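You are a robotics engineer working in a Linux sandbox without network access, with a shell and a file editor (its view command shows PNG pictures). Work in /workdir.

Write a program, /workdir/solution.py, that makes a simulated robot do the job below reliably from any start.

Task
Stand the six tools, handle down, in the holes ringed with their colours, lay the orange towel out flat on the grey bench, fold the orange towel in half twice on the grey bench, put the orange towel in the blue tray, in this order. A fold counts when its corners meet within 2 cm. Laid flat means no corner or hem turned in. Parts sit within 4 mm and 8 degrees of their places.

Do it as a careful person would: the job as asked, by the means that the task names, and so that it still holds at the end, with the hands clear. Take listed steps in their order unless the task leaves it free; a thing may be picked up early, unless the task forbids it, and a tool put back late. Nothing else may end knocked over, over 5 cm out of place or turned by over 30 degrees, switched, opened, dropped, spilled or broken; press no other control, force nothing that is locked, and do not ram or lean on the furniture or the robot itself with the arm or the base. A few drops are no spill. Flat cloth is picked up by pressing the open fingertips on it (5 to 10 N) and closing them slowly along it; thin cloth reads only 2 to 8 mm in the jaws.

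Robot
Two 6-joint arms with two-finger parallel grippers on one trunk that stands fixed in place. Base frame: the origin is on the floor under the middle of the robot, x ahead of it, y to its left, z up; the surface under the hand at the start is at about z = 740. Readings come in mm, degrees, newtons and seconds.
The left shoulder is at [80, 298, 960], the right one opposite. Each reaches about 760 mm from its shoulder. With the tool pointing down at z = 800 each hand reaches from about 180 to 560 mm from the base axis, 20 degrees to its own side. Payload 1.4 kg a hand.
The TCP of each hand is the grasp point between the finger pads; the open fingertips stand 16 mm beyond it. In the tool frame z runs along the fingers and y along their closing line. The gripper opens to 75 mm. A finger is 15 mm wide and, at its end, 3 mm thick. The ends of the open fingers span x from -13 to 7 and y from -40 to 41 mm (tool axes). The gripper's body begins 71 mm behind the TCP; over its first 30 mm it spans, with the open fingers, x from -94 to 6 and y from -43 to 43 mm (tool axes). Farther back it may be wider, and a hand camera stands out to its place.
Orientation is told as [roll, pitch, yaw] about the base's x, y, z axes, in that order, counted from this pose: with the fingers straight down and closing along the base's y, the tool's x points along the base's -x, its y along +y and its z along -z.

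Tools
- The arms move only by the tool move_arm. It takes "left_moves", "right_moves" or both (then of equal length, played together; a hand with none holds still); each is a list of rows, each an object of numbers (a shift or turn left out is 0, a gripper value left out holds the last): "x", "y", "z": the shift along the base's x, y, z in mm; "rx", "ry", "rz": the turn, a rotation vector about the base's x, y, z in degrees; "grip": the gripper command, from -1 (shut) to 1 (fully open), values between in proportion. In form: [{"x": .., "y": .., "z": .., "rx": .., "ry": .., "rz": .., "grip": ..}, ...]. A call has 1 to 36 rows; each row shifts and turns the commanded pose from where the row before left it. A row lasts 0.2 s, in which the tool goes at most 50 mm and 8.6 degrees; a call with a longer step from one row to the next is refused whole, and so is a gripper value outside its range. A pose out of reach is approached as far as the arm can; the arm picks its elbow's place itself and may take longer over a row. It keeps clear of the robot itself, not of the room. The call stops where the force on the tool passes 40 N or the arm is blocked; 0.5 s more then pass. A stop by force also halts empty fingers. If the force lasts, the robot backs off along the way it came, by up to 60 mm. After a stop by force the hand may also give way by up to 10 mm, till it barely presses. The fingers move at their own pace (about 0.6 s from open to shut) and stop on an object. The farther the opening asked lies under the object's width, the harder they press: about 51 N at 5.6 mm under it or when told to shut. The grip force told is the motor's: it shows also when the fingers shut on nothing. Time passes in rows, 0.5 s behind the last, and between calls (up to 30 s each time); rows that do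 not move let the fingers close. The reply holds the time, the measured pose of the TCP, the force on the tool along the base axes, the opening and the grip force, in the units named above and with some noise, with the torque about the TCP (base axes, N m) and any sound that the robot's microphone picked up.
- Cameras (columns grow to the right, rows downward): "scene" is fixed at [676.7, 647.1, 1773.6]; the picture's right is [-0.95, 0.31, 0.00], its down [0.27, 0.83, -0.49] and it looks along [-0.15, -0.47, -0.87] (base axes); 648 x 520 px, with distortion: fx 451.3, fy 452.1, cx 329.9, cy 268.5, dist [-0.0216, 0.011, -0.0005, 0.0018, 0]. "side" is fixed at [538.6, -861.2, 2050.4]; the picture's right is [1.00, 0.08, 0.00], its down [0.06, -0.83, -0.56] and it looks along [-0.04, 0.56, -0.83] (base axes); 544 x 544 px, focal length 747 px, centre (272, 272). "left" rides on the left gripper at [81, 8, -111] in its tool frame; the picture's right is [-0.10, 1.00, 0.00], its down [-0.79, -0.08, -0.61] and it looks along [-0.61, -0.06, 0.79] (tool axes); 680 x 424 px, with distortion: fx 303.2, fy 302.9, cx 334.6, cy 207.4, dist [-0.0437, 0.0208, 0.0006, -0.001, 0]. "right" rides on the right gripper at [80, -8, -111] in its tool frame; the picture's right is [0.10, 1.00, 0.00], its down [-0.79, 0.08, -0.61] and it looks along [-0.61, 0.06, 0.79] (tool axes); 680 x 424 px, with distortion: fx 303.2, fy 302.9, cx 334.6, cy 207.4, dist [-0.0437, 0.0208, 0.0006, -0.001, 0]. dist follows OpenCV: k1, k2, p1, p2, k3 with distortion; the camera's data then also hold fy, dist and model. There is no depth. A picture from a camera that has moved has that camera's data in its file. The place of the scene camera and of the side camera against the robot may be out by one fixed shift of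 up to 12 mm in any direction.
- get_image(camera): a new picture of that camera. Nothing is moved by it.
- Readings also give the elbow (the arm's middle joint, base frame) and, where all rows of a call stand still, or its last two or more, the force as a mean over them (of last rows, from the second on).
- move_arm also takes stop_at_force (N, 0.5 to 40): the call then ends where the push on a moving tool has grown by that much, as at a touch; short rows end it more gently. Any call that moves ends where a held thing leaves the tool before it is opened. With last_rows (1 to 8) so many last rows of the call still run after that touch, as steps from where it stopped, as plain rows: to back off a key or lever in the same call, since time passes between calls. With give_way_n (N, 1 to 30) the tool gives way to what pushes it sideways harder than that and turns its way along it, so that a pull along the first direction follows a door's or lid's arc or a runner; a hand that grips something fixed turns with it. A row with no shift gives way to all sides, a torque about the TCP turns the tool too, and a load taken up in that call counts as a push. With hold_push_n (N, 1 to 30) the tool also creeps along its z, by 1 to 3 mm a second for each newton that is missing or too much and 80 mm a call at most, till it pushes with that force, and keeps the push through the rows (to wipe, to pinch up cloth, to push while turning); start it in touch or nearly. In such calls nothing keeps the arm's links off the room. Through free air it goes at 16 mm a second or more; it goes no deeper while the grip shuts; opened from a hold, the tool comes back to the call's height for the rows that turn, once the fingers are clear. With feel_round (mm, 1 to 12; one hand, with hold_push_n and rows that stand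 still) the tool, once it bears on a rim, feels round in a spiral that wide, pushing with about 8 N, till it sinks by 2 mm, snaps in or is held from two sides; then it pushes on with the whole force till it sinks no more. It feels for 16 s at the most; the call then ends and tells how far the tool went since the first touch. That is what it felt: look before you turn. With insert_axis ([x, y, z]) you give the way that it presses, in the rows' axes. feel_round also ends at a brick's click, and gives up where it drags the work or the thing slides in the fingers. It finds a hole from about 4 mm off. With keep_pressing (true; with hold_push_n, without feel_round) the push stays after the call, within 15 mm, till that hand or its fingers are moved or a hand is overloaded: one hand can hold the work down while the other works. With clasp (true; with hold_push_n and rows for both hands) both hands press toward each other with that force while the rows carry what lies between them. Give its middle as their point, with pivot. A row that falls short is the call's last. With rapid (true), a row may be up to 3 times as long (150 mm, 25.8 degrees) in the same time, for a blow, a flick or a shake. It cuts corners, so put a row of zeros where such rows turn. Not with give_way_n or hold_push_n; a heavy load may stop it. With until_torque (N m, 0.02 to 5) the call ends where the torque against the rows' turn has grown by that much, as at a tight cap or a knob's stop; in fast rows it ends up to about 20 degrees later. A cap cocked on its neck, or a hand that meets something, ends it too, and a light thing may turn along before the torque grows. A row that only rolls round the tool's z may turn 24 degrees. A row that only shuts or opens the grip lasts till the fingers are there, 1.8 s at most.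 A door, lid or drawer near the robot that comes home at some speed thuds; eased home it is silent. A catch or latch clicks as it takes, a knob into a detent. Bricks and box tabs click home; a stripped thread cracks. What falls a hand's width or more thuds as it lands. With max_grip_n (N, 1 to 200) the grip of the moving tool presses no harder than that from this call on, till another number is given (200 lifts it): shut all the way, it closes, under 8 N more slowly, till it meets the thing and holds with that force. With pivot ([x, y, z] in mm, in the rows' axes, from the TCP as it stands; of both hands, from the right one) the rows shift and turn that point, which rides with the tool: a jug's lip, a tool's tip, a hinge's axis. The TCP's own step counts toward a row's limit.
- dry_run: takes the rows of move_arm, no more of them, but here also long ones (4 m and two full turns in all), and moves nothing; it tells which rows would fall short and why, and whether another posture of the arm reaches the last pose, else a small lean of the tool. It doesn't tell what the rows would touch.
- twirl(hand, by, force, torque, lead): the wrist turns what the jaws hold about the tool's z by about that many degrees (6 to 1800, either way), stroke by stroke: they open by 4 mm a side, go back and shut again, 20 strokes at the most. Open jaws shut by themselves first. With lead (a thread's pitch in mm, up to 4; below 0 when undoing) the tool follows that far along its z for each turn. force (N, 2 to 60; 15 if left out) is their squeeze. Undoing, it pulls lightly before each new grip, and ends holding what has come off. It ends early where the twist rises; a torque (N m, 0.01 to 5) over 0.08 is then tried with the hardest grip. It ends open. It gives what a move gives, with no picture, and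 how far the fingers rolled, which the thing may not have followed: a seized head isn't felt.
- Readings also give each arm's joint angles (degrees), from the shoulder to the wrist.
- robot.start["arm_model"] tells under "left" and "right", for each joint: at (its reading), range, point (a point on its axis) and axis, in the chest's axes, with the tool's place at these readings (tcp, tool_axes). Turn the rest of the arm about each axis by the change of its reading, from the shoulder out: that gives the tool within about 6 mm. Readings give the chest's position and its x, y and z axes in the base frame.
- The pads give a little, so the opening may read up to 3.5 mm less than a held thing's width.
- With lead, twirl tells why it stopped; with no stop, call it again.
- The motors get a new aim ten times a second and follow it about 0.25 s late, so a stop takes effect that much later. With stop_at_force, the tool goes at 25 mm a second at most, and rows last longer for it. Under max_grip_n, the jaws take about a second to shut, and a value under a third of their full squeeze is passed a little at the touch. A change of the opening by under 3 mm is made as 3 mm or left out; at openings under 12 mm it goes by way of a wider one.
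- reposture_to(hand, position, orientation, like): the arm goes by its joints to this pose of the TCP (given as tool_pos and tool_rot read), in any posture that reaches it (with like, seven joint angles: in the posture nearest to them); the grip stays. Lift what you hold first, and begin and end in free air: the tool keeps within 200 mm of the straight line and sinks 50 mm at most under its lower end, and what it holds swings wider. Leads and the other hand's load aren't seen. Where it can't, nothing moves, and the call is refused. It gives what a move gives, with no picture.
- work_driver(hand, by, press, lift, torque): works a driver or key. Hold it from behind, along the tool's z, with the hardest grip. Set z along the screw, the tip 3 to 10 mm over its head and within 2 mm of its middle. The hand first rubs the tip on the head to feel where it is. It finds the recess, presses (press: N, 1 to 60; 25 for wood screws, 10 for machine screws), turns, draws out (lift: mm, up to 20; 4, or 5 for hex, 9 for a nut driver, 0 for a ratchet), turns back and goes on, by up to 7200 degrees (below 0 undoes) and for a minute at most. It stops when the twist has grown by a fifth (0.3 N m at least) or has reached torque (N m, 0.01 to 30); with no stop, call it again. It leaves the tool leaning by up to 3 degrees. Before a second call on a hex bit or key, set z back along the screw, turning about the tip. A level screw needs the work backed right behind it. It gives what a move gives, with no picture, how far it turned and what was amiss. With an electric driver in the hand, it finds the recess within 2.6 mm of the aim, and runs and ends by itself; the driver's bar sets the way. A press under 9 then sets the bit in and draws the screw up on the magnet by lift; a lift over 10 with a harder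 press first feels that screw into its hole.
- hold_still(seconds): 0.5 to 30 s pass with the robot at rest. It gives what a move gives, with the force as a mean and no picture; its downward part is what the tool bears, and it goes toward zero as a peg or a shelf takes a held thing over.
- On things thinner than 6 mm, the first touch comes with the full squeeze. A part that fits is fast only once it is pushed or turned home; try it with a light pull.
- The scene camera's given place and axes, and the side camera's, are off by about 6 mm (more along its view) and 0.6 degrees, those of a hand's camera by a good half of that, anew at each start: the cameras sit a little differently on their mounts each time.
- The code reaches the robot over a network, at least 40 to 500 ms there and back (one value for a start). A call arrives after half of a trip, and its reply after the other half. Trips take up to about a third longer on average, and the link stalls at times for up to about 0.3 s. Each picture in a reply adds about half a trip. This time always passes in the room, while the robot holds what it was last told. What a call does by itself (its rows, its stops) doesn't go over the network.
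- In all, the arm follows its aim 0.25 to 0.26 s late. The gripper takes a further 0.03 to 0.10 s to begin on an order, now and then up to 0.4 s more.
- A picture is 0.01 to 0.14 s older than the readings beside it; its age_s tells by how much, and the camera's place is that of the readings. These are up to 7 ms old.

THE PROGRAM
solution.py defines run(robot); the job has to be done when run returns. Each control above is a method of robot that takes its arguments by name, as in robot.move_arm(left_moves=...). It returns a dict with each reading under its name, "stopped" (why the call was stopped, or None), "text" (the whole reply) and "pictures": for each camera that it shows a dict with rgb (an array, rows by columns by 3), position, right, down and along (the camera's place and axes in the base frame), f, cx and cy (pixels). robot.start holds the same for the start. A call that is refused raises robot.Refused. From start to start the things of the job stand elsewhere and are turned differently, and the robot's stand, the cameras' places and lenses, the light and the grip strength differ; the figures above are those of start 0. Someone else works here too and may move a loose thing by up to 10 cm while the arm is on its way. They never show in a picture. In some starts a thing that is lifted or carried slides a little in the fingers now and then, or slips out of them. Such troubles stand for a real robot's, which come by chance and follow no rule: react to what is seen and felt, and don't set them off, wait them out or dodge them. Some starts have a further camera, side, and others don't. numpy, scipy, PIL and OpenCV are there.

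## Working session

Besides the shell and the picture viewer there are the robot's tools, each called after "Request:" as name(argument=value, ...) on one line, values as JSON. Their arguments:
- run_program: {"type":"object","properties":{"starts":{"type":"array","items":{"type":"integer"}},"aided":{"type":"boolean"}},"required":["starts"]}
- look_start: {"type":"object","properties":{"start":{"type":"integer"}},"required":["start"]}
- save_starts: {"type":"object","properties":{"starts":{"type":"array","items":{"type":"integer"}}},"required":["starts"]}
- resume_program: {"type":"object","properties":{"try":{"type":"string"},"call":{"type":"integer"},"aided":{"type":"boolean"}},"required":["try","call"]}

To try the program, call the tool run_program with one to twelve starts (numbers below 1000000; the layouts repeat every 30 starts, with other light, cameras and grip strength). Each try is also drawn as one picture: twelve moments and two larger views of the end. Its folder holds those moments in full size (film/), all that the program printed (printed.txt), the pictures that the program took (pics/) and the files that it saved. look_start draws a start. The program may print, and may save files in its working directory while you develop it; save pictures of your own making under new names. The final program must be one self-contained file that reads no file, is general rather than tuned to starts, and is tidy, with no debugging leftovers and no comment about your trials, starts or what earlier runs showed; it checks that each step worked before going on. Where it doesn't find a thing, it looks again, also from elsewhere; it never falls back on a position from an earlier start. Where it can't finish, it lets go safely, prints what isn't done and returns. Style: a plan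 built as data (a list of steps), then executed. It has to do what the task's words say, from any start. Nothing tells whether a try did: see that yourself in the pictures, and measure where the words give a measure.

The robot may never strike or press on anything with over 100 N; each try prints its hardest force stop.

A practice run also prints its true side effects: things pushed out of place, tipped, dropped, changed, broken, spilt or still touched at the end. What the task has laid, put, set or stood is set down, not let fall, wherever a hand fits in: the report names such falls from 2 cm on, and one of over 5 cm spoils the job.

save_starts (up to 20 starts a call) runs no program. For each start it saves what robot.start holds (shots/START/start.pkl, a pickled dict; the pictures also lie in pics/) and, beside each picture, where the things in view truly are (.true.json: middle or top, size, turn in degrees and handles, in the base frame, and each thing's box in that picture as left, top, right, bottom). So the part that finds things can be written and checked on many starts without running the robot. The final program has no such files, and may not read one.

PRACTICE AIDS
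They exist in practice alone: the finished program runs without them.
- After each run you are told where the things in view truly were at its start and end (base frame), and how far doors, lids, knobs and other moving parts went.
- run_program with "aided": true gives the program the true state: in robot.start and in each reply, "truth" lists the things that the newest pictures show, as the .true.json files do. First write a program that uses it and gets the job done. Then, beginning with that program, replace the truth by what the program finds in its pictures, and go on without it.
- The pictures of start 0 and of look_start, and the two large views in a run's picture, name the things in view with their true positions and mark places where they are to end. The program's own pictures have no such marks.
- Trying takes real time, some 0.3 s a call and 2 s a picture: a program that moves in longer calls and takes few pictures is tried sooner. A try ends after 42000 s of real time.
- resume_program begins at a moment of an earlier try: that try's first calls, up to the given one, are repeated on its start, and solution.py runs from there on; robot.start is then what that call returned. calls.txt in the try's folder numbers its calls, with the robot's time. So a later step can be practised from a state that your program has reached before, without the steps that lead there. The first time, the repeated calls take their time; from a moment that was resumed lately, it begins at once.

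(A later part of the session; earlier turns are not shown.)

```bash
cd /workdir; cat dev/src/70_cloth.py dev/src/72_tray.py
```

```text
# ---------------------------------------------------------------- handling cloth

TOWEL_LENGTH, TOWEL_WIDTH, LAYER = 408.0, 298.0, 6.0
# A tip is pinched along its middle line, with the outer finger on the bench beside it.
TIP_OPENING, TIP_DEPTH = 60.0, 47.0
SLIDE_REACH = 612.0


def pinch(rig, grips, opening, force=4.0):
    """Presses the open fingertips on the cloth, closes them slowly along it, and checks that they hold some.

    grips gives each arm's poses in touch with the bench, as it begins to close and as it ends."""
    poses = {arm: pose for arm, (pose, _) in grips.items()}
    rig.move({arm: [raised(pose, 24)] for arm, pose in poses.items()}, speed=110, openings=dict.fromkeys(grips, opening), rest=2)
    rig.settle({arm: raised(pose, 24) for arm, pose in poses.items()}, 1.6, 16 * UP, (1, 1, 0.3), tries=3)
    rig.move({arm: [raised(pose, 3)] for arm, pose in poses.items()}, speed=45, rest=1)
    LOG('  low', *[x for arm, pose in poses.items() for x in (tips_of(arm.pose) - tips_of(pose), arm.force)])
    for _ in range(3):
        widths = np.append(np.linspace(min(max(arm.width for arm in grips), opening), 13, 9), 0)
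        aims = {}
        for arm, grip in grips.items():
            track = [arm.joints_for(raised(pose_between(*grip, 1 - w / opening), 1)) for w in np.append(widths[0], widths)]
            aims[arm] = [a + arm.lean_for(q, -(force + 0.3 * (k % 2)) * UP) for k, (a, q) in enumerate(zip(arm.aims(track), track))]
        if rig.play(aims, dict.fromkeys(grips, [None, None, *widths[1:]]), rest=3):
            break
    LOG('  shut', *[x for arm, (_, pose) in grips.items() for x in (tips_of(arm.pose) - tips_of(pose), arm.force, arm.width)], CORNERS())
    check_holding(grips)


def slide(scene, strokes, force=1.5):
    """Presses the shut fingertips lightly on the cloth and slides them; strokes lists each hand's points, with the axes that it should have there."""
    rig, stages = scene.rig, []
    poses = {arm: tips_at(*strokes[arm][0]) if arm in strokes else arm.pose for arm in rig.arms.values()}
    for places in zip(*strokes.values()):
        poses = free_poses(scene, dict(zip(strokes, places)), poses)
        stages.append({arm: poses[arm] for arm in strokes})
    LOG('   stages', {arm.name[0]: ' '.join('%d/%d/%d/%d' % (yaw_of(p[1]), np.degrees(np.arccos(np.clip(-p[1][2, 2], -1, 1))), arm.slack(p), scene.room(arm, p, 0, s.get(rig.other(arm)))) for s in stages for p in [s[arm]]) for arm in strokes})
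    first, last = stages[0], stages[-1]
    travel(scene, {arm: raised(pose, 32) for arm, pose in first.items()}, dict.fromkeys(first, 0), rest=2)
    rig.settle({arm: raised(pose, 24) for arm, pose in first.items()}, 3.0, 16 * UP, (1, 1, 0.3), tries=2)
    rig.move({arm: [raised(pose, -2)] for arm, pose in first.items()}, speed=45, rest=3, push=-force * UP)
    LOG('  pressed', force, *[x for arm, pose in first.items() for x in (arm.name[0], tips_of(arm.pose) - tips_of(pose), arm.force)], CORNERS())
    offsets = {arm: tips_of(arm.pose) - tips_of(pose) for arm, pose in first.items()}
    leads = dict.fromkeys(first, np.zeros(3))
    for stage in stages[1:] + [last] * 5:
        rig.move({arm: [(p + offsets[arm] + leads[arm], R)] for arm, (p, R) in stage.items()}, speed=45, rest=2, push=-force * UP)
        misses = {arm: at_height(tips_of(pose) + offsets[arm] - tips_of(arm.pose), 0) for arm, pose in stage.items()}
        LOG('  slid', *[x for arm in stage for x in (arm.name[0], 'miss', tips_of(stage[arm]) + offsets[arm] - tips_of(arm.pose), arm.force)], CORNERS())
        if stage is last:
            misses = {arm: miss for arm, miss in misses.items() if miss @ unit(strokes[arm][-1][0] - strokes[arm][-2][0]) > 3}
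        if not misses:
            break
        leads.update({arm: leads[arm] + miss * min(1.2 if stage is last else 0.7, 9 / length(miss)) for arm, miss in misses.items()})
    rig.move({arm: [raised(arm.pose, 45)] for arm in first}, speed=80, rest=0)


def check_holding(arms):
    for arm in arms:
        if not holds_cloth(arm):
            raise Failure('the towel is not in the %s hand' % arm.name)


def carry_cloth(scene, ways, speed=130.0, rest=1):
    done = carry(scene, ways, speed, rest)
    check_holding(ways)
    if not done:
        raise Failure('the arms were stopped: %s' % scene.rig.stopped)


def draw(scene, ways, speed=130.0, rest=1):
    """Takes held tips through points, each given against the workplace with the heading in which the cloth runs from the hand."""
    origin = at_height(scene.workplace, BENCH)
    carry_cloth(scene, {arm: [(origin + point, rz(inward) @ scene.holds[arm]) for point, inward in way] for arm, way in ways.items()}, speed, rest)


def let_go(scene, ways, opening):
    """Opens the hands while they take their first step, and moves them on; ways lists each hand's shifts from where it is."""
    rig = scene.rig
    poses = {arm: arm.pose for arm in ways}
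    rig.move({arm: [shifted(poses[arm], way[0])] for arm, way in ways.items()}, speed=60, openings=dict.fromkeys(ways, opening), rest=3)
    carry(scene, {arm: [(tips_of(poses[arm]) + shift, poses[arm][1]) for shift in way[1:]] for arm, way in ways.items()}, speed=90, rest=0)


def tip_pose(scene, arm, tip):
    """The cost and pose for pinching a tip, best with the hand's front toward its own side of the cloth."""
    point = tip.point + (TIP_DEPTH - TIP_OPENING / 2) * along(tip.inward) + floor_under(scene, tip.point) * UP
    options = [(abs(wrap(swerve, 180)) + 30 * (swerve > 90) + 0.4 * abs(lean), tips_at(point, hand_axes(tip.inward + 90 * arm.side + swerve, lean)))
               for swerve in (*range(-50, 51, 10), *range(130, 231, 10)) for lean in (0, 8, 16, 22, 28, 33, 38, 43, -8, -16)]
    return cheapest(scene, arm, options, TIP_OPENING, scene.rig.other(arm).pose, (0, 70))


def floor_under(scene, point):
    """The height above the bench of what lies under a point."""
    on_board = (abs(scene.board.to_local(point)[:2]) < BOARD_HALF).all()
    return BOARD_TOP if on_board else TRAY_FLOOR * (abs(scene.tray.to_local(point)[:2]) < TRAY_HALF).all()


def take_tip(scene, arm, tip):
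    """Looks at a tip from close by, pinches it and lifts it a little; tells whether it was a clean corner."""
    def pose_for(tip):
        cost, pose = tip_pose(scene, arm, tip)
        if cost > 160:
            raise Failure('the %s hand cannot get at the towel' % arm.name)
        return pose

    for _ in range(3):
        travel(scene, {arm: raised(pose_for(tip), 70)}, {arm: TIP_OPENING}, rest=4)
        if tip.flaw == SHAPELESS:
            break
        view = look(scene, arm.name)
        DUMP('tip', [view])
        footprint, sought = towel_footprint([view]), tip
        tip = footprint.tip_near(sought.point, 35) or footprint.end_toward(sought.inward + 180, sought.point)
        LOG('  tip', arm.name, *sought, 'seen', *tip, CORNERS())
        if length(tip.point - sought.point) < 40:
            break
    pose = pose_for(tip)
    if length(turn_of(pose[1] @ arm.pose[1].T)) > 25:
        travel(scene, {arm: raised(pose, 70)}, rest=0)
    pinch(scene.rig, {arm: (pose, shifted(pose, 8 * along(tip.inward)))}, TIP_OPENING, 2.5 if tip.flaw == SHAPELESS else 4.0)
    scene.holds[arm] = hand_axes(90 * arm.side + wrap(yaw_of(pose[1]) - tip.inward + 90, 180))
    carry_cloth(scene, {arm: [(tips_of(pose) + 45 * UP + 20 * along(tip.inward), pose[1])]}, rest=0)
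    return tip.flaw < 0.3 and arm.width < 5.6


def put_down(scene, arms):
    """Lowers what these hands hold onto the free bench, or failing that where they are, and lets go."""
    rig, arms = scene.rig, [arm for arm in arms if holds_cloth(arm)]
    if not arms:
        return
    both = all(map(holds_cloth, rig.arms.values()))
    ways = {}
    for arm in arms:
        tips = tips_of(arm.pose)
        place = at_height(scene.workplace + [np.clip(tips[0] - scene.workplace[0], 40 if both else 150, 260), 135 * arm.side * both], BENCH + 30)
        ways[arm] = [(at_height(place, max(tips[2], BENCH + 90)), arm.pose[1]), (place, hand_axes(yaw_of(arm.pose[1])))]
    try:
        if not both:
            travel(scene, {rig.other(arms[0]): rest_pose(rig.other(arms[0]))}, rest=0)
        carry(scene, ways, speed=110)
        let_go(scene, dict.fromkeys(arms, [8 * UP, 110 * UP]), 45)
    except Failure as failure:
        LOG('TROUBLE put down', failure)
        drops = {arm: next((drop for drop in range(5, 500, 5) if scene.room(arm, raised(arm.pose, -drop), 45) < 20), 5) - 5 for arm in arms}
        rig.move({arm: [raised(arm.pose, -drop)] for arm, drop in drops.items()}, speed=80)
        rig.grip(arms, [45] * 3)


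# ---------------------------------------------------------------- making room between the board and the tray

WALL_OPENING = 40.0


def find_tray(scene, views):
    """Finds the tray in the views or, failing that, from several places of the right hand."""
    for xy in ((450, -320), (330, -300), (560, -330), (450, -150), (450, -480), None):
        if fit_tray(scene, views):
            return
        views = [look(scene, 'right')] if xy and look_at(scene.rig, scene.rig.right, at_height(xy, BENCH), 430) else []
    raise Failure('the tray is not in view')


def wall_grip(scene, goal, towel):
    """The hand's pose, in the tray's frame, that takes a wall clear of the towel and can take it to the goal."""
    tray, arm, options = scene.tray, scene.rig.right, []
    for normal, (out, half) in zip((0, 90, 180, 270), (TRAY_HALF, TRAY_HALF[::-1]) * 2):
        for s in np.arange(-120, 121, 20):
            point = (out - TRAY_WALL / 2) * along(normal) + s * along(normal + 90)
            near_towel = (length(towel.cells - tray.to_base(point)[:2]) < 45).any()
            options += [(0.15 * abs(s) + 0.6 * abs(lean) + 15 * (normal % 180 == 0) + 100 * near_towel, tips_at(point + 13 * UP, hand_axes(normal + yaw, lean)))
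                        for yaw in (-90, 90) for lean in (0, 10, 20, 30, -10) if abs(s) < half - 25]
    for _, grip in sorted(options, key=lambda option: option[0]):
        poses = [raised(chain(frame, grip), lift) for frame in (tray.pose, goal) for lift in (0, 70)]
        if all(arm.slack(pose) > SLACK_WANTED for pose in poses) and all(scene.room(arm, pose, WALL_OPENING, but=tray) > 12 for pose in poses):
            return grip
    raise Failure('the hand cannot get at the tray')


def shift_tray(scene, goal, towel):
    """Slides the tray by its wall to the goal."""
    rig, arm, before = scene.rig, scene.rig.right, scene.tray.pose
    grip = wall_grip(scene, goal, towel)
    travel(scene, {arm: raised(scene.tray.placed(grip), 70)}, {arm: WALL_OPENING}, rest=4)
    view = look(scene, 'right')
    DUMP('wall', [view])
    if not fit_tray(scene, [view]) or length(scene.tray.pose[0] - before[0]) > 20:
        raise Failure('the tray has moved')
    tray = scene.tray
    rig.move({arm: [raised(tray.placed(grip), 30)]}, speed=90, rest=2)
    rig.settle({arm: raised(tray.placed(grip), 30)}, 2.5, tries=2)
    rig.move({arm: [tray.placed(grip)]}, speed=50, rest=2)
    rig.grip([arm], [26, 13, 0], rest=2)
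    LOG('  wall', arm.width, grip[0], goal[0], arm.force)
    if 0.8 < arm.width < 9:
        held = chain(undo(arm.pose), tray.pose)
        rig.move({arm: [raised(chain(goal, undo(held)), 2)]}, speed=60, rest=3)
        moved = chain(arm.pose, held)
        scene.tray = Tray(level_pose(moved[0], heading(moved[1][:, 0])))
        scene.tray_moved += np.append(moved[0][:2] - tray.pose[0][:2], wrap(scene.tray.yaw - tray.yaw))
    let_go(scene, {arm: [2 * UP, 70 * UP]}, 30)


def plan_workplace(scene):
    """Chooses where the towel is to lie; returns where the tray has to go for that, or None."""
    board, tray = scene.board.to_base(board_outline()), scene.tray
    left, right = min(board[:, 1].min(), scene.stand.to_base(box_corners((STAND_X - 27, -110, 0), (STAND_X + 27, 110, 0)))[:, 1].min()), tray.corners[:, 1].max()
    half = TOWEL_WIDTH / 2
    y = min(left - half - 28, max(right + half + 62, 0))
    scene.workplace = np.array([np.clip(min(board[:, 0].min(), tray.corners[:, 0].min()) + 8, 245, 272), y])
    LOG('workplace', scene.workplace, left, right)
    if right > y - half - 45:
        return level_pose((tray.pose[0][0], min(y - half - 62 - TRAY_HALF[1], tray.pose[0][1])), 0)
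    return None


def make_room(scene):
    """Sees to it that the towel has room to lie flat; returns fresh views of the bench."""
    rig = scene.rig
    for _ in range(4):
        views = overview(scene, [rig.left, rig.right])
        DUMP('over', views)
        find_tray(scene, views[1:3])
        goal = plan_workplace(scene)
        if goal is None:
            return views
        try:
            shift_tray(scene, goal, towel_footprint(views))
        except Failure as failure:
            LOG('TROUBLE', failure)
    raise Failure('the tray leaves no room for the towel')


def return_tray(scene):
    """Puts the tray back if it had to make much room."""
    rig = scene.rig
    for _ in range(4):
        if length(scene.tray_moved[:2]) < 20 and abs(scene.tray_moved[2]) < 10:
            return
        views = overview(scene, [rig.right])
        find_tray(scene, views[:2])
        try:
            shift_tray(scene, level_pose(scene.tray.pose[0][:2] - scene.tray_moved[:2], scene.tray.yaw - scene.tray_moved[2]), towel_footprint(views, BENCH + 15))
        except Failure as failure:
            LOG('TROUBLE', failure)
    raise Failure('the tray is not back in its place')
```

```bash
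cd /workdir; cat dev/src/74_flatten.py
```

```text
# ---------------------------------------------------------------- laying the towel flat
# Hung by one corner, the towel shows the opposite one; held by both and trailed, it shows the other two.
# Held by a hem and trailed, it lays the opposite hem out clean. Places are given against the workplace.

EDGE_INSET = TIP_DEPTH / np.sqrt(2)
# Throws: how far out and how high the hands are, row by row. They swing the hanging towel out and drop it, so that its end cannot tuck under.
THROW_END = (168, 490), (202, 497), (278, 500), (320, 500), (318, 495), (280, 460), (247, 396), (220, 325), (197, 290)
THROW_FLAPS = (330, 290), (283, 275), (243, 252), (208, 220), (173, 187), (138, 155), (100, 120)
THROW_NEAR = (298, 422), (290, 431), (216, 427), (138, 434), (135, 435), (188, 371), (209, 297), (216, 236), (222, 213)
THROW_FAR = (180, 420), (235, 426), (320, 432), (375, 430), (375, 420), (345, 385), (310, 315), (275, 245), (230, 195), (195, 170)
HEM_SPAN = 250.0  # between hands that hold a short hem taut by its corners


def pick_up(scene, footprint, layered):
    """Takes the towel by a tip or, if it is layered or that fails, by its upper layer; returns the hand that has it."""
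    rig, middle = scene.rig, at_height(footprint.cells.mean(0), BENCH)
    ends = [footprint.end_toward(a) for a in range(0, 360, 45)] + footprint.tips()
    within = [Tip(end.point + 50 * along(end.inward), end.inward, SHAPELESS) for end in ends]
    for tips in [ends] * (not layered) + [within, [Tip(middle, a, SHAPELESS) for a in range(0, 360, 90)]]:
        options = [(tip_pose(scene, arm, tip)[0] + 400 * tip.flaw - 0.6 * length(tip.point - middle) + 60 * (arm is rig.left), arm, tip)
                   for tip in tips for arm in (rig.right, rig.left)]
        _, arm, tip = min(options, key=lambda option: option[0])
        try:
            take_tip(scene, arm, tip)
            return arm
        except Failure as failure:
            LOG('TROUBLE', failure, CORNERS())
            put_down(scene, [arm])
            travel(scene, {arm: rest_pose(arm)})
    raise Failure('neither hand gets hold of the towel')


def throw(scene, ways, rows):
    """Plays a throw; ways turns its rows into the hands' ways."""
    draw(scene, ways(rows[:1]), speed=110, rest=6)
    LOG('  hang', *[arm.width for arm in scene.rig.arms.values()], CORNERS())
    t = _STATE['t']
    draw(scene, ways(rows[1:]), speed=None)
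    LOG('  thrown', _STATE['t'] - t, len(rows), *[tips_of(arm.pose) - at_height(scene.workplace, BENCH) for arm in ways(rows)], CORNERS())


def side_by_side(scene, y, gap, inward, rows):
    """Both hands' ways through these distances and heights; the cloth runs from the right hand in the inward heading, and mirrored from the left."""
    return {arm: [((x, y + arm.side * gap / 2, height), -inward * arm.side) for x, height in rows] for arm in scene.rig.arms.values()}


def stretch(scene):
    """Lifts the towel with both hands and draws them apart until it is taut; returns how far apart they are then."""
    def span():
        return length(tips_of(scene.rig.left.pose) - tips_of(scene.rig.right.pose))

    draw(scene, side_by_side(scene, -25, np.clip(span(), 215, 380), 90, [(200, 200), (270, 300)]), rest=0)
    for gap in (285, 380, 470):
        if gap > span() + 30:
            draw(scene, side_by_side(scene, -25, gap, 90, [(270, 300)]), speed=70, rest=2)
            LOG('  stretch', gap, span(), *[x for arm in scene.rig.arms.values() for x in (arm.width, arm.force)], CORNERS())
            if span() < gap - 18:
                break
    return span()


def trail(scene, arm):
    """Lets the towel hang from one hand and trails it on the bench; returns its end."""
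    other, inward = scene.rig.other(arm), -40 * arm.side

    def ways(rows):
        return {arm: [(np.array([25, 170 * arm.side, height]) + out * along(inward), inward) for out, height in rows]}

    travel(scene, {other: rest_pose(other)}, rest=0)
    draw(scene, ways([(230, 250), (THROW_END[0][0], 440)]), speed=150, rest=0)
    throw(scene, ways, THROW_END)
    draw(scene, ways([(0, 190)]))
    views = overview(scene, [other])
    DUMP('trail', views)
    end = towel_footprint(views).end_toward(inward)
    LOG('  trail', tips_of(arm.pose), *end, length((end.point - tips_of(arm.pose))[:2]), CORNERS())
    return end


def take_diagonal(scene, footprint, layered):
    """Takes the towel by a tip, and then by its end, hand over hand, until they hold opposite corners; returns how far apart these are."""
    arm = pick_up(scene, footprint, layered)
    for _ in range(3):
        other = scene.rig.other(arm)
        take_tip(scene, other, trail(scene, arm))
        span = stretch(scene)
        if span > 385:
            return span
        let_go(scene, {arm: [np.array([0, -10 * arm.side, 0]), np.array([0, 50 * arm.side, 50])]}, 50)
        arm = other
    raise Failure('the towel does not hang out')


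def trade_corner(scene, span):
    """Trails the towel by its diagonal; the hand that is farther from the free corner then takes that one, which puts a short hem between the hands."""
    rig, middle = scene.rig, at_height((scene.workplace[0] + 240, 0), BENCH)
    throw(scene, partial(side_by_side, scene, -25, span - 8, 90), THROW_FLAPS)
    draw(scene, side_by_side(scene, -scene.workplace[1], span - 15, 90, [(25, 75)]), speed=110, rest=3)
    views = [look(scene, name) for name in [*SIDES, *rig.fixed]]
    DUMP('tips', views)
    footprint = towel_footprint(views)
    tips = [tip for tip in footprint.tips() if length(tip.point - middle) < 170] + [footprint.end_toward(0, middle)]
    tip = min(tips, key=lambda tip: 400 * tip.flaw - tip.point[0])
    arm = max(rig.arms.values(), key=lambda arm: length(tips_of(arm.pose) - tip.point))
    LOG('  flaps', arm.name, [(t.point[:2].astype(int).tolist(), round(float(t.flaw), 2)) for t in tips], CORNERS())
    put_down(scene, [arm])
    take_tip(scene, arm, tip)


def near_hem(scene, footprint):
    """The left and the right tip of a short hem that lies toward the robot and in reach, or None."""
    rig, found = scene.rig, []
    tips = [tip for tip in footprint.tips() if tip.flaw < 0.4] + [footprint.end_toward(a) for a in (135, -135)]
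    for left in tips:
        for right in tips:
            span, run = length(left.point - right.point), heading(right.point - left.point)
            angles = wrap(np.array([left.inward - run, run + 180 - right.inward]))
            if 235 < span < 325 and abs(wrap(run + 90)) < 40 and abs(angles - 45).max() < 40:
                cost = max(tip_pose(scene, rig.left, left)[0], tip_pose(scene, rig.right, right)[0])
                LOG('  hem', left.point, right.point, span, angles, left.flaw, right.flaw, cost, footprint.area)
                found += [(left.flaw + right.flaw + (abs(span - 292) + abs(angles - 45).sum()) / 100, left, right)] * bool(cost < 150)
    return min(found, key=lambda hem: hem[0])[1:] if found and footprint.area > 0.55 * TOWEL_LENGTH * TOWEL_WIDTH else None


def lay_near(scene, inward):
    """Throws the towel toward the robot by the held hem, so that the other hem lies clean and near."""
    ways = partial(side_by_side, scene, -25, HEM_SPAN, inward)
    draw(scene, ways([(230, 200), (THROW_NEAR[0][0], 380)]), rest=0)
    throw(scene, ways, THROW_NEAR)
    draw(scene, ways([(335, 190), (335, 35)]))
    LOG('  AWAY', 2, scene.workplace, CORNERS())
    let_go(scene, dict.fromkeys(scene.rig.arms.values(), [8 * UP, 110 * UP]), 50)


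def lay_far(scene):
    """Throws the towel out by the held hem, and draws it flat toward the robot."""
    ways = partial(side_by_side, scene, -4, HEM_SPAN, 20)
    draw(scene, ways([(171, 200), (THROW_FAR[0][0], 380)]), rest=0)
    throw(scene, ways, THROW_FAR)
    draw(scene, side_by_side(scene, -4, HEM_SPAN, 45, [(EDGE_INSET + 55, 45), (EDGE_INSET, 10)]), speed=90, rest=2)
    LOG('  TOWARD', 3, scene.workplace, CORNERS())
    let_go(scene, {arm: [np.array([-3, 3 * arm.side, 6]), np.array([-12, 12 * arm.side, 70])] for arm in scene.rig.arms.values()}, 40)


def smooth(scene):
    """Strokes that end of the spread towel outward which is farther from where it should lie."""
    rig, corners = scene.rig, scene.towel
    shifts = rectangle(scene.workplace + [TOWEL_LENGTH / 2 - 2, 0], 0, (TOWEL_LENGTH / 2 + 8, TOWEL_WIDTH / 2 + 2)) - corners
    shifts[:, 0] = [min(shifts[0, 0], -3), min(shifts[1, 0], -3), max(shifts[2, 0], 3), max(shifts[3, 0], 3)]
    strokes = {}
    for arm, k in zip((rig.left, rig.right), max(([0, 1], [3, 2]), key=lambda end: length(shifts[end]).max())):
        inward, across = unit(corners[3 - k] - corners[k]), unit(corners[k ^ 1] - corners[k])
        points, shift = corners[k] + 35 * across + np.outer(np.arange(40, 200, 5), inward), shifts[k] * min(1, 65 / length(shifts[k]))
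        point = points[(length(points + shift - arm_base(arm.side)[:2]) < SLIDE_REACH).argmax()]
        ends = [at_height(p, BENCH + LAYER) for p in (point, point + shift)]
        R = free_pose(scene, arm, max(ends, key=lambda p: length(p - arm_base(arm.side))), hand_axes(heading(ends[0] - arm_base(arm.side)) - 35 * arm.side), 0)[1]
        strokes[arm] = [(p, R) for p in ends]
    LOG('  SMOOTH', 'near' if k == 1 else 'far', *[x[0][:2] for s in strokes.values() for x in s], CORNERS())
    slide(scene, strokes)


def lies_flat(scene, views):
    """Whether the towel lies flat, and on the workplace."""
    return lies_as(FLAT, scene, views) and length(scene.towel[:2].mean(0) - scene.workplace) < 35 and abs(frame_yaw(scene.towel)) < 6


def lay_flat(scene):
    """Spreads the towel out on the workplace, whatever state it is in.

    A spread towel is smoothed and a near hem is thrown out; if that does not do, the towel is turned end for end, and at last taken up anew."""
    arms, hems, strokes = list(scene.rig.arms.values()), 0, 0
    for _ in range(30):
        views = make_room(scene)
        if lies_flat(scene, views):
            return
        LOG('UNFLAT', REPORT())
        if _STATE['t'] > VAR.get('until', 1e9): break
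        footprint = towel_footprint(views)
        strokes = strokes + 1 if strokes < 4 and lies_as(SPREAD, scene, views) and length(scene.towel[:2].mean(0) - scene.workplace) < 90 else 0
        try:
            if strokes:
                smooth(scene)
                continue
            hem = near_hem(scene, footprint) if hems < 7 else None
            hems = hems + 1 if hem else 0
            if not hem:
                scene.pickups += 1
                layered = scene.pickups % 3 != 1 and footprint.area < 0.62 * TOWEL_LENGTH * TOWEL_WIDTH
                trade_corner(scene, take_diagonal(scene, footprint, layered))
                lay_near(scene, 160)
            elif all([take_tip(scene, arm, tip) for arm, tip in zip(arms, hem)]) and hems % 4:
                lay_far(scene)
            else:
                lay_near(scene, 20)
        except Failure as failure:
            print('Taking the towel up again: %s.' % failure)
            LOG('TROUBLE', failure, CORNERS())
            put_down(scene, arms)
    raise Failure('it does not come to lie flat')
```

```bash
cd /workdir; cat dev/src/76_fold.py dev/src/90_plan.py; cat dev/t9.py; cat dev/t2.py; cat dev/build.sh; cat dev/devlib.py
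```

```text
# ---------------------------------------------------------------- folding the towel
# A state of the towel: its height at the near, right, far and left side, the bounds of its length (along x) and width,
# how far a corner may be missing, and how far from its outline it may have creases.

State = namedtuple('State', 'heights least most lack margin')
SPREAD = State((LAYER,) * 4, (345, 270), (430, 315), 20, 200)
FLAT = State((LAYER,) * 4, (398, 285), (430, 312), 14, 0)
HALVED = State((16, 12, 12, 12), (188, 285), (225, 328), 24, 65)
TURNED = State((12, 12, 12, 16), (285, 188), (328, 225), 24, 65)
QUARTERED = State((24, 22, 22, 26), (132, 185), (172, 230), 34, 60)

HEM_OPENING, HEM_DEPTH, HEM_INSET = 54.0, 42.0, 21.0
HOVER = 60.0  # the height from which a hand looks at its corner
# A fold: the state before it, how far the hands lean, how hard they press and how far they go along with the pinch, how high they draw the hem,
# the length that is laid over, how far the hands roll, how far they may part, how far before the other hem they stop, and how far to its left.
Fold = namedtuple('Fold', 'state lean force follow lift radius roll stretch short shift')
FIRST_FOLD = Fold(FLAT, 8.0, 4.0, 0.0, 250.0, 168.0, 0.0, 25.0, 38.0, 14.0)  # the second fold's thickness uses the shift up
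SECOND_FOLD = Fold(TURNED, 21.0, 8.0, 18.0, 122.0, 117.0, 15.0, 8.0, 30.0, 0.0)
OWN_CORNERS = {'left': (0, 3), 'right': (1, 2)}  # the near and the far one


def lies_as(state, scene, views):
    """Whether the towel lies as a full, smooth rectangle of this state's size; notes its corners."""
    footprint = towel_footprint(views, BENCH + np.mean(state.heights) / 2)
    box = footprint.box()
    if box is None:
        return False
    scene.towel, seen, share = fit_towel(views, box, state.heights, 0.08)
    sizes = sizes_of(scene.towel).reshape(2, 2)[:, ::-1]
    lack, creased = footprint.lack_at(scene.towel), footprint.creased_within(scene.towel, state.margin)
    LOG('  slab', scene.towel.astype(int).tolist(), sizes.ravel().round(), share, 'lack', lack, 'creased', creased, CORNERS())
    return (sizes > state.least).all() and (sizes < state.most).all() and share > 0.68 and lack.max() < state.lack and creased < 400


def sight_corner(view, state, corners, k):
    """One of the towel's corners, refitted to the rims close by it."""
    uv = rim_of(view, view.towel, view.tray)
    close = length(view.on_level(uv, BENCH + LAYER)[:, :2] - corners[k]) < 80
    fitted, seen, share = fit_slab([(view, uv[close])], corners, state.heights, 1.0)
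    LOG('  corner', view.name, k, fitted[k], fitted[k] - corners[k], seen, share)
    return at_height(fitted[k] if min(seen[k], seen[k - 1]) > 20 else corners[k], BENCH)


def sight_towel(scene, arm, state, k):
    """One of the towel's corners and the heading of its sides, as the hand above that corner sees them."""
    view = look(scene, arm.name)
    DUMP('hover', [view])
    corners, seen, share = fit_towel([view], scene.towel, state.heights, 0.15)
    LOG('  sight', arm.name, (corners - scene.towel).round().tolist(), seen, share)
    if share < 0.55 or min(seen[k], seen[k - 1]) < 30 or length(corners - scene.towel).min() > 22:
        raise Failure('the towel has moved')
    return sight_corner(view, state, corners, k), frame_yaw(corners)


def check_grips(scene, grips, opening):
    for arm, pose in grips.items():
        if arm.slack(pose) < 0 or scene.room(arm, pose, opening) < 3:
            raise Failure('the %s hand cannot get at the towel' % arm.name)


def hem_axes(fold, arm, ahead, roll=0.0):
    return turn(roll * along(ahead + 90)) @ hand_axes(ahead - 90 * arm.side, fold.lean)


def take_hem(scene, fold):
    """Pinches the near hem by its corners; returns the heading across it, and how far from its side of the towel each hand has it."""
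    arms, ahead = scene.rig.arms.values(), heading(scene.towel[1] - scene.towel[0]) + 90

    def grips_at(corners):
        grips = {arm: tips_at(corner + rz(ahead) @ [HEM_DEPTH - HEM_OPENING / 2, -arm.side * HEM_INSET, 0], hem_axes(fold, arm, ahead, -3)) for arm, corner in corners.items()}
        check_grips(scene, grips, HEM_OPENING)
        return grips

    grips = grips_at({arm: at_height(scene.towel[OWN_CORNERS[arm.name][0]], BENCH) for arm in arms})
    travel(scene, {arm: raised(grip, HOVER) for arm, grip in grips.items()}, dict.fromkeys(arms, HEM_OPENING), rest=4)
    corners = {arm: sight_towel(scene, arm, fold.state, OWN_CORNERS[arm.name][0])[0] for arm in arms}
    if fold.state is FLAT: ORDER()
    pinch(scene.rig, {arm: (pose, shifted(pose, fold.follow * along(ahead))) for arm, pose in grips_at(corners).items()}, HEM_OPENING, fold.force)
    LOG('  held', *[x for arm in arms for x in ((tips_of(arm.pose) - corners[arm]) @ rz(ahead), arm.width)], STACK())
    return ahead, {arm: (tips_of(arm.pose) - corners[arm]) @ along(ahead + 90) for arm in arms}


def sight_hem(scene, fold, arm, middle, ahead):
    """The last strip of what lies on the bench ahead of the hands, as this hand sees it; None if its hem does not lie clean."""
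    view = look(scene, arm.name)
    DUMP('apex', [view])
    footprint, width = towel_footprint([view]), sizes_of(scene.towel)[2]
    forth, across = ((footprint.cells - middle[:2]) @ rz(ahead)[:2, :2]).T
    if (abs(across) < width / 2).sum() < 500:
        return None
    strip = rectangle(middle + (np.percentile(forth[abs(across) < width / 2], 99) - 45) * along(ahead), ahead, (45, width / 2))
    corners, seen, share = fit_towel([view], strip, fold.state.heights, 0.12)
    lack = footprint.lack_at(corners[2:])
    LOG('  apex', arm.name, arm.width, corners[2:].round().tolist(), (corners - strip)[2:].round().tolist(), seen, share, 'lack', lack, CORNERS())
    return corners if seen[2] > 60 and lack.max() < 6 + fold.state.lack else None


def fold_over(scene, fold):
    """Lifts the near hem, which draws the far one into reach, and lays it onto that one, each hand by the sight of its own corner."""
    rig, arms = scene.rig, scene.rig.arms.values()
    ahead, insets = take_hem(scene, fold)
    held = {arm: at_height(tips_of(arm.pose), BENCH) for arm in arms}
    middle, gap = sum(held.values()) / 2, length(held[rig.left] - held[rig.right])

    def carry_hem(points, way, speed):
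        carry_cloth(scene, {arm: [(point + s * along(ahead) + z * UP, hem_axes(fold, arm, ahead, roll)) for s, z, roll in way] for arm, point in points.items()}, speed, rest=4)

    def ends_for(corners):
        ends = {arm: corner + rz(ahead) @ [-fold.short, insets[arm] + arm.side + fold.shift, 0] for arm, corner in corners.items()}
        ends[rig.left] -= max(length(ends[rig.left] - ends[rig.right]) - gap - fold.stretch, 0) * along(ahead + 90)
        return ends

    back = np.clip(scene.workplace[0] + 12 - middle[0], -70, 10)
    carry_hem({arm: point + 3 * arm.side * along(ahead + 90) for arm, point in held.items()}, [(0, 60, 0), (back, fold.lift, 0), (back, fold.radius, 0)], 110)
    strips = [strip for arm in arms for strip in [sight_hem(scene, fold, arm, middle, ahead)] if strip is not None]
    if not strips:
        raise Failure('the far hem does not lie clean')
    strip = np.mean(strips, 0)
    ahead = heading(strip[3] - strip[2]) - 90
    carry_hem(ends_for({arm: at_height(strip[OWN_CORNERS[arm.name][1]], BENCH) for arm in arms}), [(-0.84 * fold.radius, 1.02 * fold.radius, 0), (-45, HOVER, fold.roll)], 90)
    views = [look(scene, arm.name) for arm in arms]
    DUMP('near', views)
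    ends = ends_for({arm: sight_corner(view, fold.state, strip, OWN_CORNERS[arm.name][1]) for arm, view in zip(arms, views)})
    carry_hem(ends, [(0, 10 + fold.state.heights[2], fold.roll)], 60)
    LOG('  before', *[x for arm in ends for x in (tips_of(arm.pose) - ends[arm], arm.width)], STACK())
    rig.settle({arm: tips_at(end + (10 + fold.state.heights[2]) * UP, arm.pose[1]) for arm, end in ends.items()}, 2.0, 16 * UP, (1, 1, 0.3), tries=3)
    LOG('  down', *[x for arm in ends for x in (ends[arm][:2], (tips_of(arm.pose) - ends[arm]), arm.width)], 'gap', gap, length(ends[rig.left] - ends[rig.right]), STACK())
    let_go(scene, dict.fromkeys(arms, [s * along(ahead) + z * UP for s, z in ((12, 6), (52, 2 + fold.state.heights[2]), (58, 80))]), 50)


def lies_halved(scene, views):
    return lies_as(TURNED, scene, views) or lies_as(HALVED, scene, views)


def turning_left(scene):
    """The turn and the shift that bring the halved towel lengthwise onto the workplace."""
    corners, sizes = scene.towel, sizes_of(scene.towel)
    angle = wrap(-frame_yaw(corners) + 90 * (sizes[0] > sizes[1]) + 45, 180) - 45
    return angle, scene.workplace + [TOWEL_WIDTH / 2 + 12, 0] - corners.mean(0)


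def lies_turned(scene, views):
    if not lies_as(TURNED, scene, views):
        return False
    angle, shift = turning_left(scene)
    return abs(angle) < 10 and -30 < shift[0] < 20 and abs(shift[1]) < 30


def turn_towel(scene):
    """Slides the halved towel round by two fingertips until it lies lengthwise."""
    angle, shift = turning_left(scene)
    middle, radius = at_height(scene.towel.mean(0), BENCH + 2 * LAYER), VAR['turn'][0]
    start, angle = VAR['turn'][1] - angle, 1.05 * angle
    LOG('  TURN', angle, shift, start, STACK())
    slide(scene, {arm: [(middle + s * at_height(shift, 0) + arm.side * (radius + s * abs(angle) / 30) * along(start + s * angle), hand_axes(start + s * angle - 85))
                        for s in np.linspace(0, 1, 2 + int(abs(angle) / 18))] for arm in scene.rig.arms.values()})


# ---------------------------------------------------------------- putting the towel in the tray
# The folded towel is carried by the corner at which its own four corners lie, so that these cannot part.

PACKET_OPENING, PACKET_DEPTH, HANG_HEIGHT = 70.0, 60.0, 272.0
# The way by which it is laid down: the distance from where the hand ends, the height, and the hand's roll.
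LANDING = (190, HANG_HEIGHT, 12), (180, 200, 12), (120, 150, 12), (50, 80, 15), (10, 35, 20), (0, 14, 20)


def packet_axes(inward, roll):
    """The right hand's axes across the folded towel's corner, rolled so that the outer finger stands lower."""
    return turn(-roll * along(inward + 90)) @ hand_axes(inward - 90, 6)


def take_packet(scene):
    """Pinches the folded towel by its open corner, with the outer finger on the bench, and lifts it until it hangs."""
    rig, arm = scene.rig, scene.rig.right

    def grip_at(corner, yaw):
        inward, rolls = yaw + 135, VAR['rolls']
        point = corner + (PACKET_DEPTH - PACKET_OPENING / 2) * along(inward)
        grip = tips_at(point + PACKET_OPENING / 2 * np.sin(np.radians(rolls[0])) * UP, packet_axes(inward, rolls[0])), tips_at(point + 18 * along(inward), packet_axes(inward, rolls[1]))
        check_grips(scene, {arm: raised(grip[0], 4)}, PACKET_OPENING)
        return grip

    travel(scene, {arm: raised(grip_at(at_height(scene.towel[2], BENCH), frame_yaw(scene.towel))[0], 80), rig.left: rest_pose(rig.left)}, {arm: PACKET_OPENING}, rest=4)
    corner, yaw = sight_towel(scene, arm, QUARTERED, 2)
    pinch(rig, {arm: grip_at(corner, yaw)}, PACKET_OPENING, VAR['force'])
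    tips, inward = tips_of(arm.pose), yaw + 135
    LOG('  HELD', arm.width, (tips - corner) @ rz(inward), ((STACK() - tips) @ rz(inward)).round().tolist())
    carry_cloth(scene, {arm: [(tips + s * along(inward) + z * UP, packet_axes(inward, 12)) for s, z in ((10, 60), (60, 150), (110, HANG_HEIGHT))]}, speed=100, rest=2)
    LOG('  HUNG', arm.width, ((STACK() - tips_of(arm.pose)) @ rz(inward)).round().tolist())


def lay_packet(scene, frame, way, rest):
    """Takes the hanging towel along a part of the way by which it comes to lie lengthwise about the origin of a frame."""
    arm, end, inward = scene.rig.right, frame[0] + frame[1] @ [-76, -49, TRAY_FLOOR], heading(frame[1][:, 0]) + 45
    carry_cloth(scene, {arm: [(end + s * along(inward) + z * UP, packet_axes(inward, roll)) for s, z, roll in way]}, speed=100, rest=rest)
    LOG('  IN', arm.width, (tips_of(arm.pose) - end) @ rz(inward), ((STACK() - end) @ rz(inward)).round().tolist())
    return inward


def put_in_tray(scene):
    """Lays the folded towel into the tray, which is looked at anew while the towel hangs over it."""
    rig = scene.rig
    take_packet(scene)
    lay_packet(scene, scene.tray.pose, LANDING[:1], 4)
    views = [look(scene, name) for name in ['right', *rig.fixed]]
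    DUMP('lifted', views)
    fit_tray(scene, views)
    inward = lay_packet(scene, scene.tray.pose, LANDING, 2)
    let_go(scene, {rig.right: [s * along(inward) + z * UP for s, z in ((-10, 10), (-50, 22), (-56, 90))]}, 50)


def lies_in_tray(scene, views):
    """Whether the towel lies within the tray's walls and has kept its shape, as seen from above."""
    find_tray(scene, views[1:3])
    look_at(scene.rig, scene.rig.right, scene.tray.pose[0], 400)
    views = [look(scene, 'right')]
    DUMP('intray', views)
    fit_tray(scene, views)
    footprint = towel_footprint(views, BENCH + 22)
    box = footprint.box()
    if box is None:
        return False
    beyond, sizes = np.percentile(outside_sides(scene.tray.corners, footprint.cells).max(1), 99.5), np.sort(sizes_of(box)[:2])
    LOG('  in tray', footprint.area, sizes, footprint.area / sizes.prod(), beyond, scene.tray.to_local(at_height(box.mean(0), BENCH)), frame_yaw(box) - scene.tray.yaw, scene.tray.pose[0], scene.tray.yaw, CORNERS())
    return beyond < 2 and (sizes > QUARTERED.least).all() and (sizes < np.add(QUARTERED.most, 12)).all() and footprint.area > 0.78 * sizes.prod()


# ---------------------------------------------------------------- the plan
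# A step's check, if it has one, tells from fresh views of the bench whether its result holds.

Step = namedtuple('Step', 'name action check tries')


def build_plan(scene):
    """The tools from the middle of the board outward, then the towel."""
    colours = sorted(COLOURS, key=lambda colour: abs(NOTCH_X[scene.board.notches[colour]] + 12))
    return [Step('stand the %s tool in its hole' % colour, partial(stand_tool, colour=colour), None, 1) for colour in colours] + [
        Step('lay the towel flat', lay_flat, lies_flat, 6),
        Step('fold the towel in half', partial(fold_over, fold=FIRST_FOLD), lies_halved, 6),
        Step('turn the towel lengthwise', turn_towel, lies_turned, 14),
        Step('fold the towel in half again', partial(fold_over, fold=SECOND_FOLD), partial(lies_as, QUARTERED), 5),
        Step('put the towel in the tray', put_in_tray, lies_in_tray, 4),
        Step('put the tray back', return_tray, None, 1)]


def execute(scene, plan):
    """Works through the plan, going back as far as a failed step has undone earlier ones; returns the steps left undone."""
    arms, used, k, missed = list(scene.rig.arms.values()), dict.fromkeys(plan, 0), 0, 0
    while k < len(plan) and used[plan[k]] < plan[k].tries:
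        step = plan[k]
        used[step] += 1
        LOG('STEP', step.name)
        try:
            step.action(scene)
            worked = True
        except Failure as failure:
            print('Could not %s: %s.' % (step.name, failure))
            LOG('TROUBLE', failure, CORNERS())
            worked = False
        if not step.check:
            k += worked
            continue
        put_down(scene, arms)
        views = overview(scene, arms)
        DUMP('after', views)
        fit_tray(scene, views[1:3])
        if worked and step.check(scene, views):
            LOG('DONE', step.name, REPORT(), STACK())
            CHECKPOINT(step.name, scene)
            k, missed = k + 1, 0
        else:
            LOG('NOT DONE', step.name, REPORT(), STACK())
            if _STATE['t'] > VAR.get('until', 1e9): return plan[k:]
            missed += 1
            while plan[k - 1].check and not (missed < 4 and plan[k - 1].check(scene, views)):
                k -= 1
    return plan[k:]
def carries(scene):
    rig = scene.rig; r = VAR['rng']; arms = [rig.left, rig.right]
    def draw():
        VAR.update(rolls=[(16, 16), (14, 30)][r.integers(2)], force=int(r.choice([6, 9])))
        LOG('CARRY', VAR['rolls'], VAR['force'], STACK())
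    draw(); put_in_tray(scene)
def run(robot):
    robot = Spy(robot)
    scene = Scene(robot); rig = scene.rig
    survey(scene)
    scene.stand.filled = set(COLOURS); scene.board.lying = {}
    withdraw(rig)
    CHECKPOINT('surveyed', scene)
    r = np.random.default_rng(int(abs(robot.start['left_tool_pos'][0] * 10 + robot.start['right_tool_pos'][1] * 1000)))
    VAR.update(until=520, rng=r, turn=[(120, 33), (120, 33), (100, 42)][r.integers(3)])
    LOG(VAR)
    plan = build_plan(scene)[6:]
    plan[4] = plan[4]._replace(action=carries)
    left = execute(scene, [Step('', lambda s: 0, None, 1)] + plan)
    LOG('LEFT', [s.name for s in left])

def run(robot):
    robot = Spy(robot)
    scene = Scene(robot); rig = scene.rig
    survey(scene)
    CHECKPOINT('surveyed', scene)
    for colour in ('green', 'purple', 'yellow', 'black', 'blue', 'red'):
        LOG(colour)
        try:
            stand_tool(scene, colour)
        except Failure as e:
            LOG('FAILED', colour, e)
            CHECKPOINT('failed', scene)
            return
    withdraw(rig)
    rig.grip([rig.left], [75], rest=3)
    CHECKPOINT('tools', scene)
    DUMP('top', [rig.look(n) for n in rig.fixed])
#!/bin/bash
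# usage: build.sh main.py
cd /workdir; cat dev/src/[0-9]*.py dev/devlib.py "$1" > solution.py && python3 -c "
import ast;ast.parse(open('/workdir/solution.py').read())" && date


# ======== development helpers (not part of the final program)
import copy, os, pickle, time, traceback
np.set_printoptions(precision=1, suppress=True, linewidth=220)
_STATE = dict(t=0.0, calls=0, truth={}, n=0)
def LOG(*a):
    with open('log.txt', 'a') as f:
        print('%6.1f #%d' % (_STATE['t'], _STATE['calls']), *[round(float(x), 2) if isinstance(x, (float, np.floating)) else x for x in a], file=f)
def SAVE(name, image):
    _STATE['n'] += 1
    cv2.imwrite('d%03d_%s.png' % (_STATE['n'], name), np.ascontiguousarray(image[..., ::-1]) if image.ndim == 3 else image)
def DUMP(name, thing):
    _STATE['n'] += 1
    pickle.dump(thing, open('d%03d_%s.pkl' % (_STATE['n'], name), 'wb'))
def TRUTH(name):
    return _STATE['truth'].get(name)
def ALIAS():
    import sys, types
    m = types.ModuleType('<run_path>'); m.__dict__.update(globals()); sys.modules['<run_path>'] = m
def _slim(self):
    d = dict(self.__dict__); d.pop('lab', None); d['free'] = d['free'].astype(np.uint8); return d
def _fat(self, d):
    self.__dict__.update(d); self.free = self.free.astype(np.float32); self.lab = cv2.cvtColor(self.rgb.astype(np.float32) / 255, cv2.COLOR_RGB2Lab)
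View.__getstate__, View.__setstate__ = _slim, _fat
class Spy:
    def __init__(self, robot):
        ALIAS()
        self._r = robot; self.start = robot.start; self.Refused = robot.Refused
        self._see(robot.start)
    def _see(self, r):
        _STATE['t'] = r.get('t', _STATE['t'])
        for o in r.get('truth', []):
            if 'top' in o: _STATE.setdefault('places', {})[o['name']] = o
            if 'centre' in o: _STATE['truth'][o['name']] = o
        odd = {k: v for k, v in r.items() if not any(s in k for s in ('tool_', 'ft_force', 'torque', 'gripper_', 'joint angles', 'elbow', 'chest', 'truth', 'pictures', 'text', 'arm_model', 'joints allow', 'mean force', 'taken', 'stops so far', 'stopped in')) and k != 't' and v}
        if odd: LOG('  REPLY', odd)
    def __getattr__(self, name):
        def call(**k):
            r = getattr(self._r, name)(**k)
            _STATE['calls'] += 1
            self._see(r)
            return r
        return call
def CHECKPOINT(tag, scene, *things):
    robot, scene.rig.robot = scene.rig.robot, None
    pickle.dump((scene, things), open('cp_%d.pkl' % _STATE['calls'], 'wb'))
    scene.rig.robot = robot
    LOG('checkpoint', tag)
def RESTORE(robot, path):
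    scene, things = pickle.load(open(path, 'rb'))
    scene.rig.robot = robot
    if getattr(scene, 'tray', None) is None:
        scene.tray = None
    _STATE['calls'] = int(path.split('_')[-1][:-4])
    return (scene, *things)
def TOWEL():
    o = TRUTH('orange towel')
    return np.array(o['own_corners'])
def SNAP(rig, tag, names=None):
    views = [rig.look(n) for n in (names or rig.fixed)]
    DUMP(tag, views)
    o = TRUTH('orange towel') or {}
    LOG('SNAP', _STATE['n'], tag, np.array(o.get('own_corners', [])).astype(int).tolist(), o.get('lies_open'), o.get('top_z'), {k: v for k, v in o.items() if k not in ('name', 'centre', 'corners', 'own_corners', 'lies_open', 'top_z', 'box')})
    return views
def TRUE_TRAY(scene):
    o = TRUTH('blue tray') or _STATE['places']['blue tray']
    scene.tray = Tray(level_pose(o.get('centre', o.get('top')), wrap(o['yaw'] + 90, 180)))
def P(*a): return np.array(a, float)
def two(rig, a, b, Ra, Rb):
    return {rig.left: (np.array(a, float), Ra), rig.right: (np.array(b, float), Rb)}
def go(rig, *steps, **k):
    LOG('   slack', [[round(a.slack(p)) for a, p in poses.items()] for poses in steps])
    rig.move({a: [poses[a] for poses in steps] for a in steps[0]}, **k)
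def VARIANT(base, variants):
    "the variant for this try, by the number of its folder"
    import glob
    n = max(int(os.path.basename(d)[:3]) for d in glob.glob('/workdir/runs/[0-9]*'))
    LOG('VARIANT', n, os.getcwd(), variants[(n - base) % len(variants)])
    return variants[(n - base) % len(variants)]
def CORNERS():
    o = TRUTH('orange towel') or {}
    return '| %s %s' % (str(np.array(o.get('own_corners', [])).astype(int).tolist()).replace(' ', ''), o.get('lies_open'))
VAR = {}
def REPORT():
    o = TRUTH('orange towel'); t = TRUTH('blue tray')
    if not o: return ''
    c = np.array(o['own_corners']); d = cdist(c[:, :2], c[:, :2]); order = c[:, 2].argsort()
    return 'open %s top %s pairs %s by height %s tray %s' % (o.get('lies_open'), o.get('top_z'), d[np.triu_indices(4, 1)].round(), (c[order] - c[order[0]] * [1, 1, 0]).astype(int).tolist(), t and (t['centre'], t['yaw']))
def AUTORESTORE(robot):
    import glob, re
    best = (1e9, None)
    for log in glob.glob('/workdir/runs/*/log.txt'):
        for t, n in re.findall(r'([\d.]+) #(\d+) checkpoint', open(log).read()):
            path = os.path.dirname(log) + '/cp_%s.pkl' % n
            if abs(float(t) - robot.start['t']) < 1.5 and os.path.exists(path):
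                s, _ = pickle.load(open(path, 'rb'))
                d = sum(length(forward(a.side, a.q)[0] - robot.start[a.name + '_tool_pos']) for a in s.rig.arms.values()) + abs(float(t) - robot.start['t'])
                best = min(best, (d, path))
    out = RESTORE(robot, best[1])
    LOG('restored', best)
    for a in out[0].rig.arms.values():
        a.read(robot.start)
    return out
def ORDER():
    "truth indices: A1 (lower, left), A2 (upper, left), B1 (lower, right), B2 (upper, right) of the halved towel"
    if not TRUTH('orange towel'): return
    c = TOWEL(); o = c[:, 0].argsort(); held, free = o[:2], o[2:]
    held = held[np.argsort(-c[held, 1])]; free = free[np.argsort(-c[free, 1])]
    VAR['order'] = [free[0], held[0], free[1], held[1]]
class _Rows(np.ndarray):
    def __str__(self): return '| ' + str(np.asarray(self).round(1).tolist()).replace(' ', '')
def STACK():
    return (TOWEL()[VAR['order']] if 'order' in VAR else np.zeros((4, 3))).view(_Rows)
```

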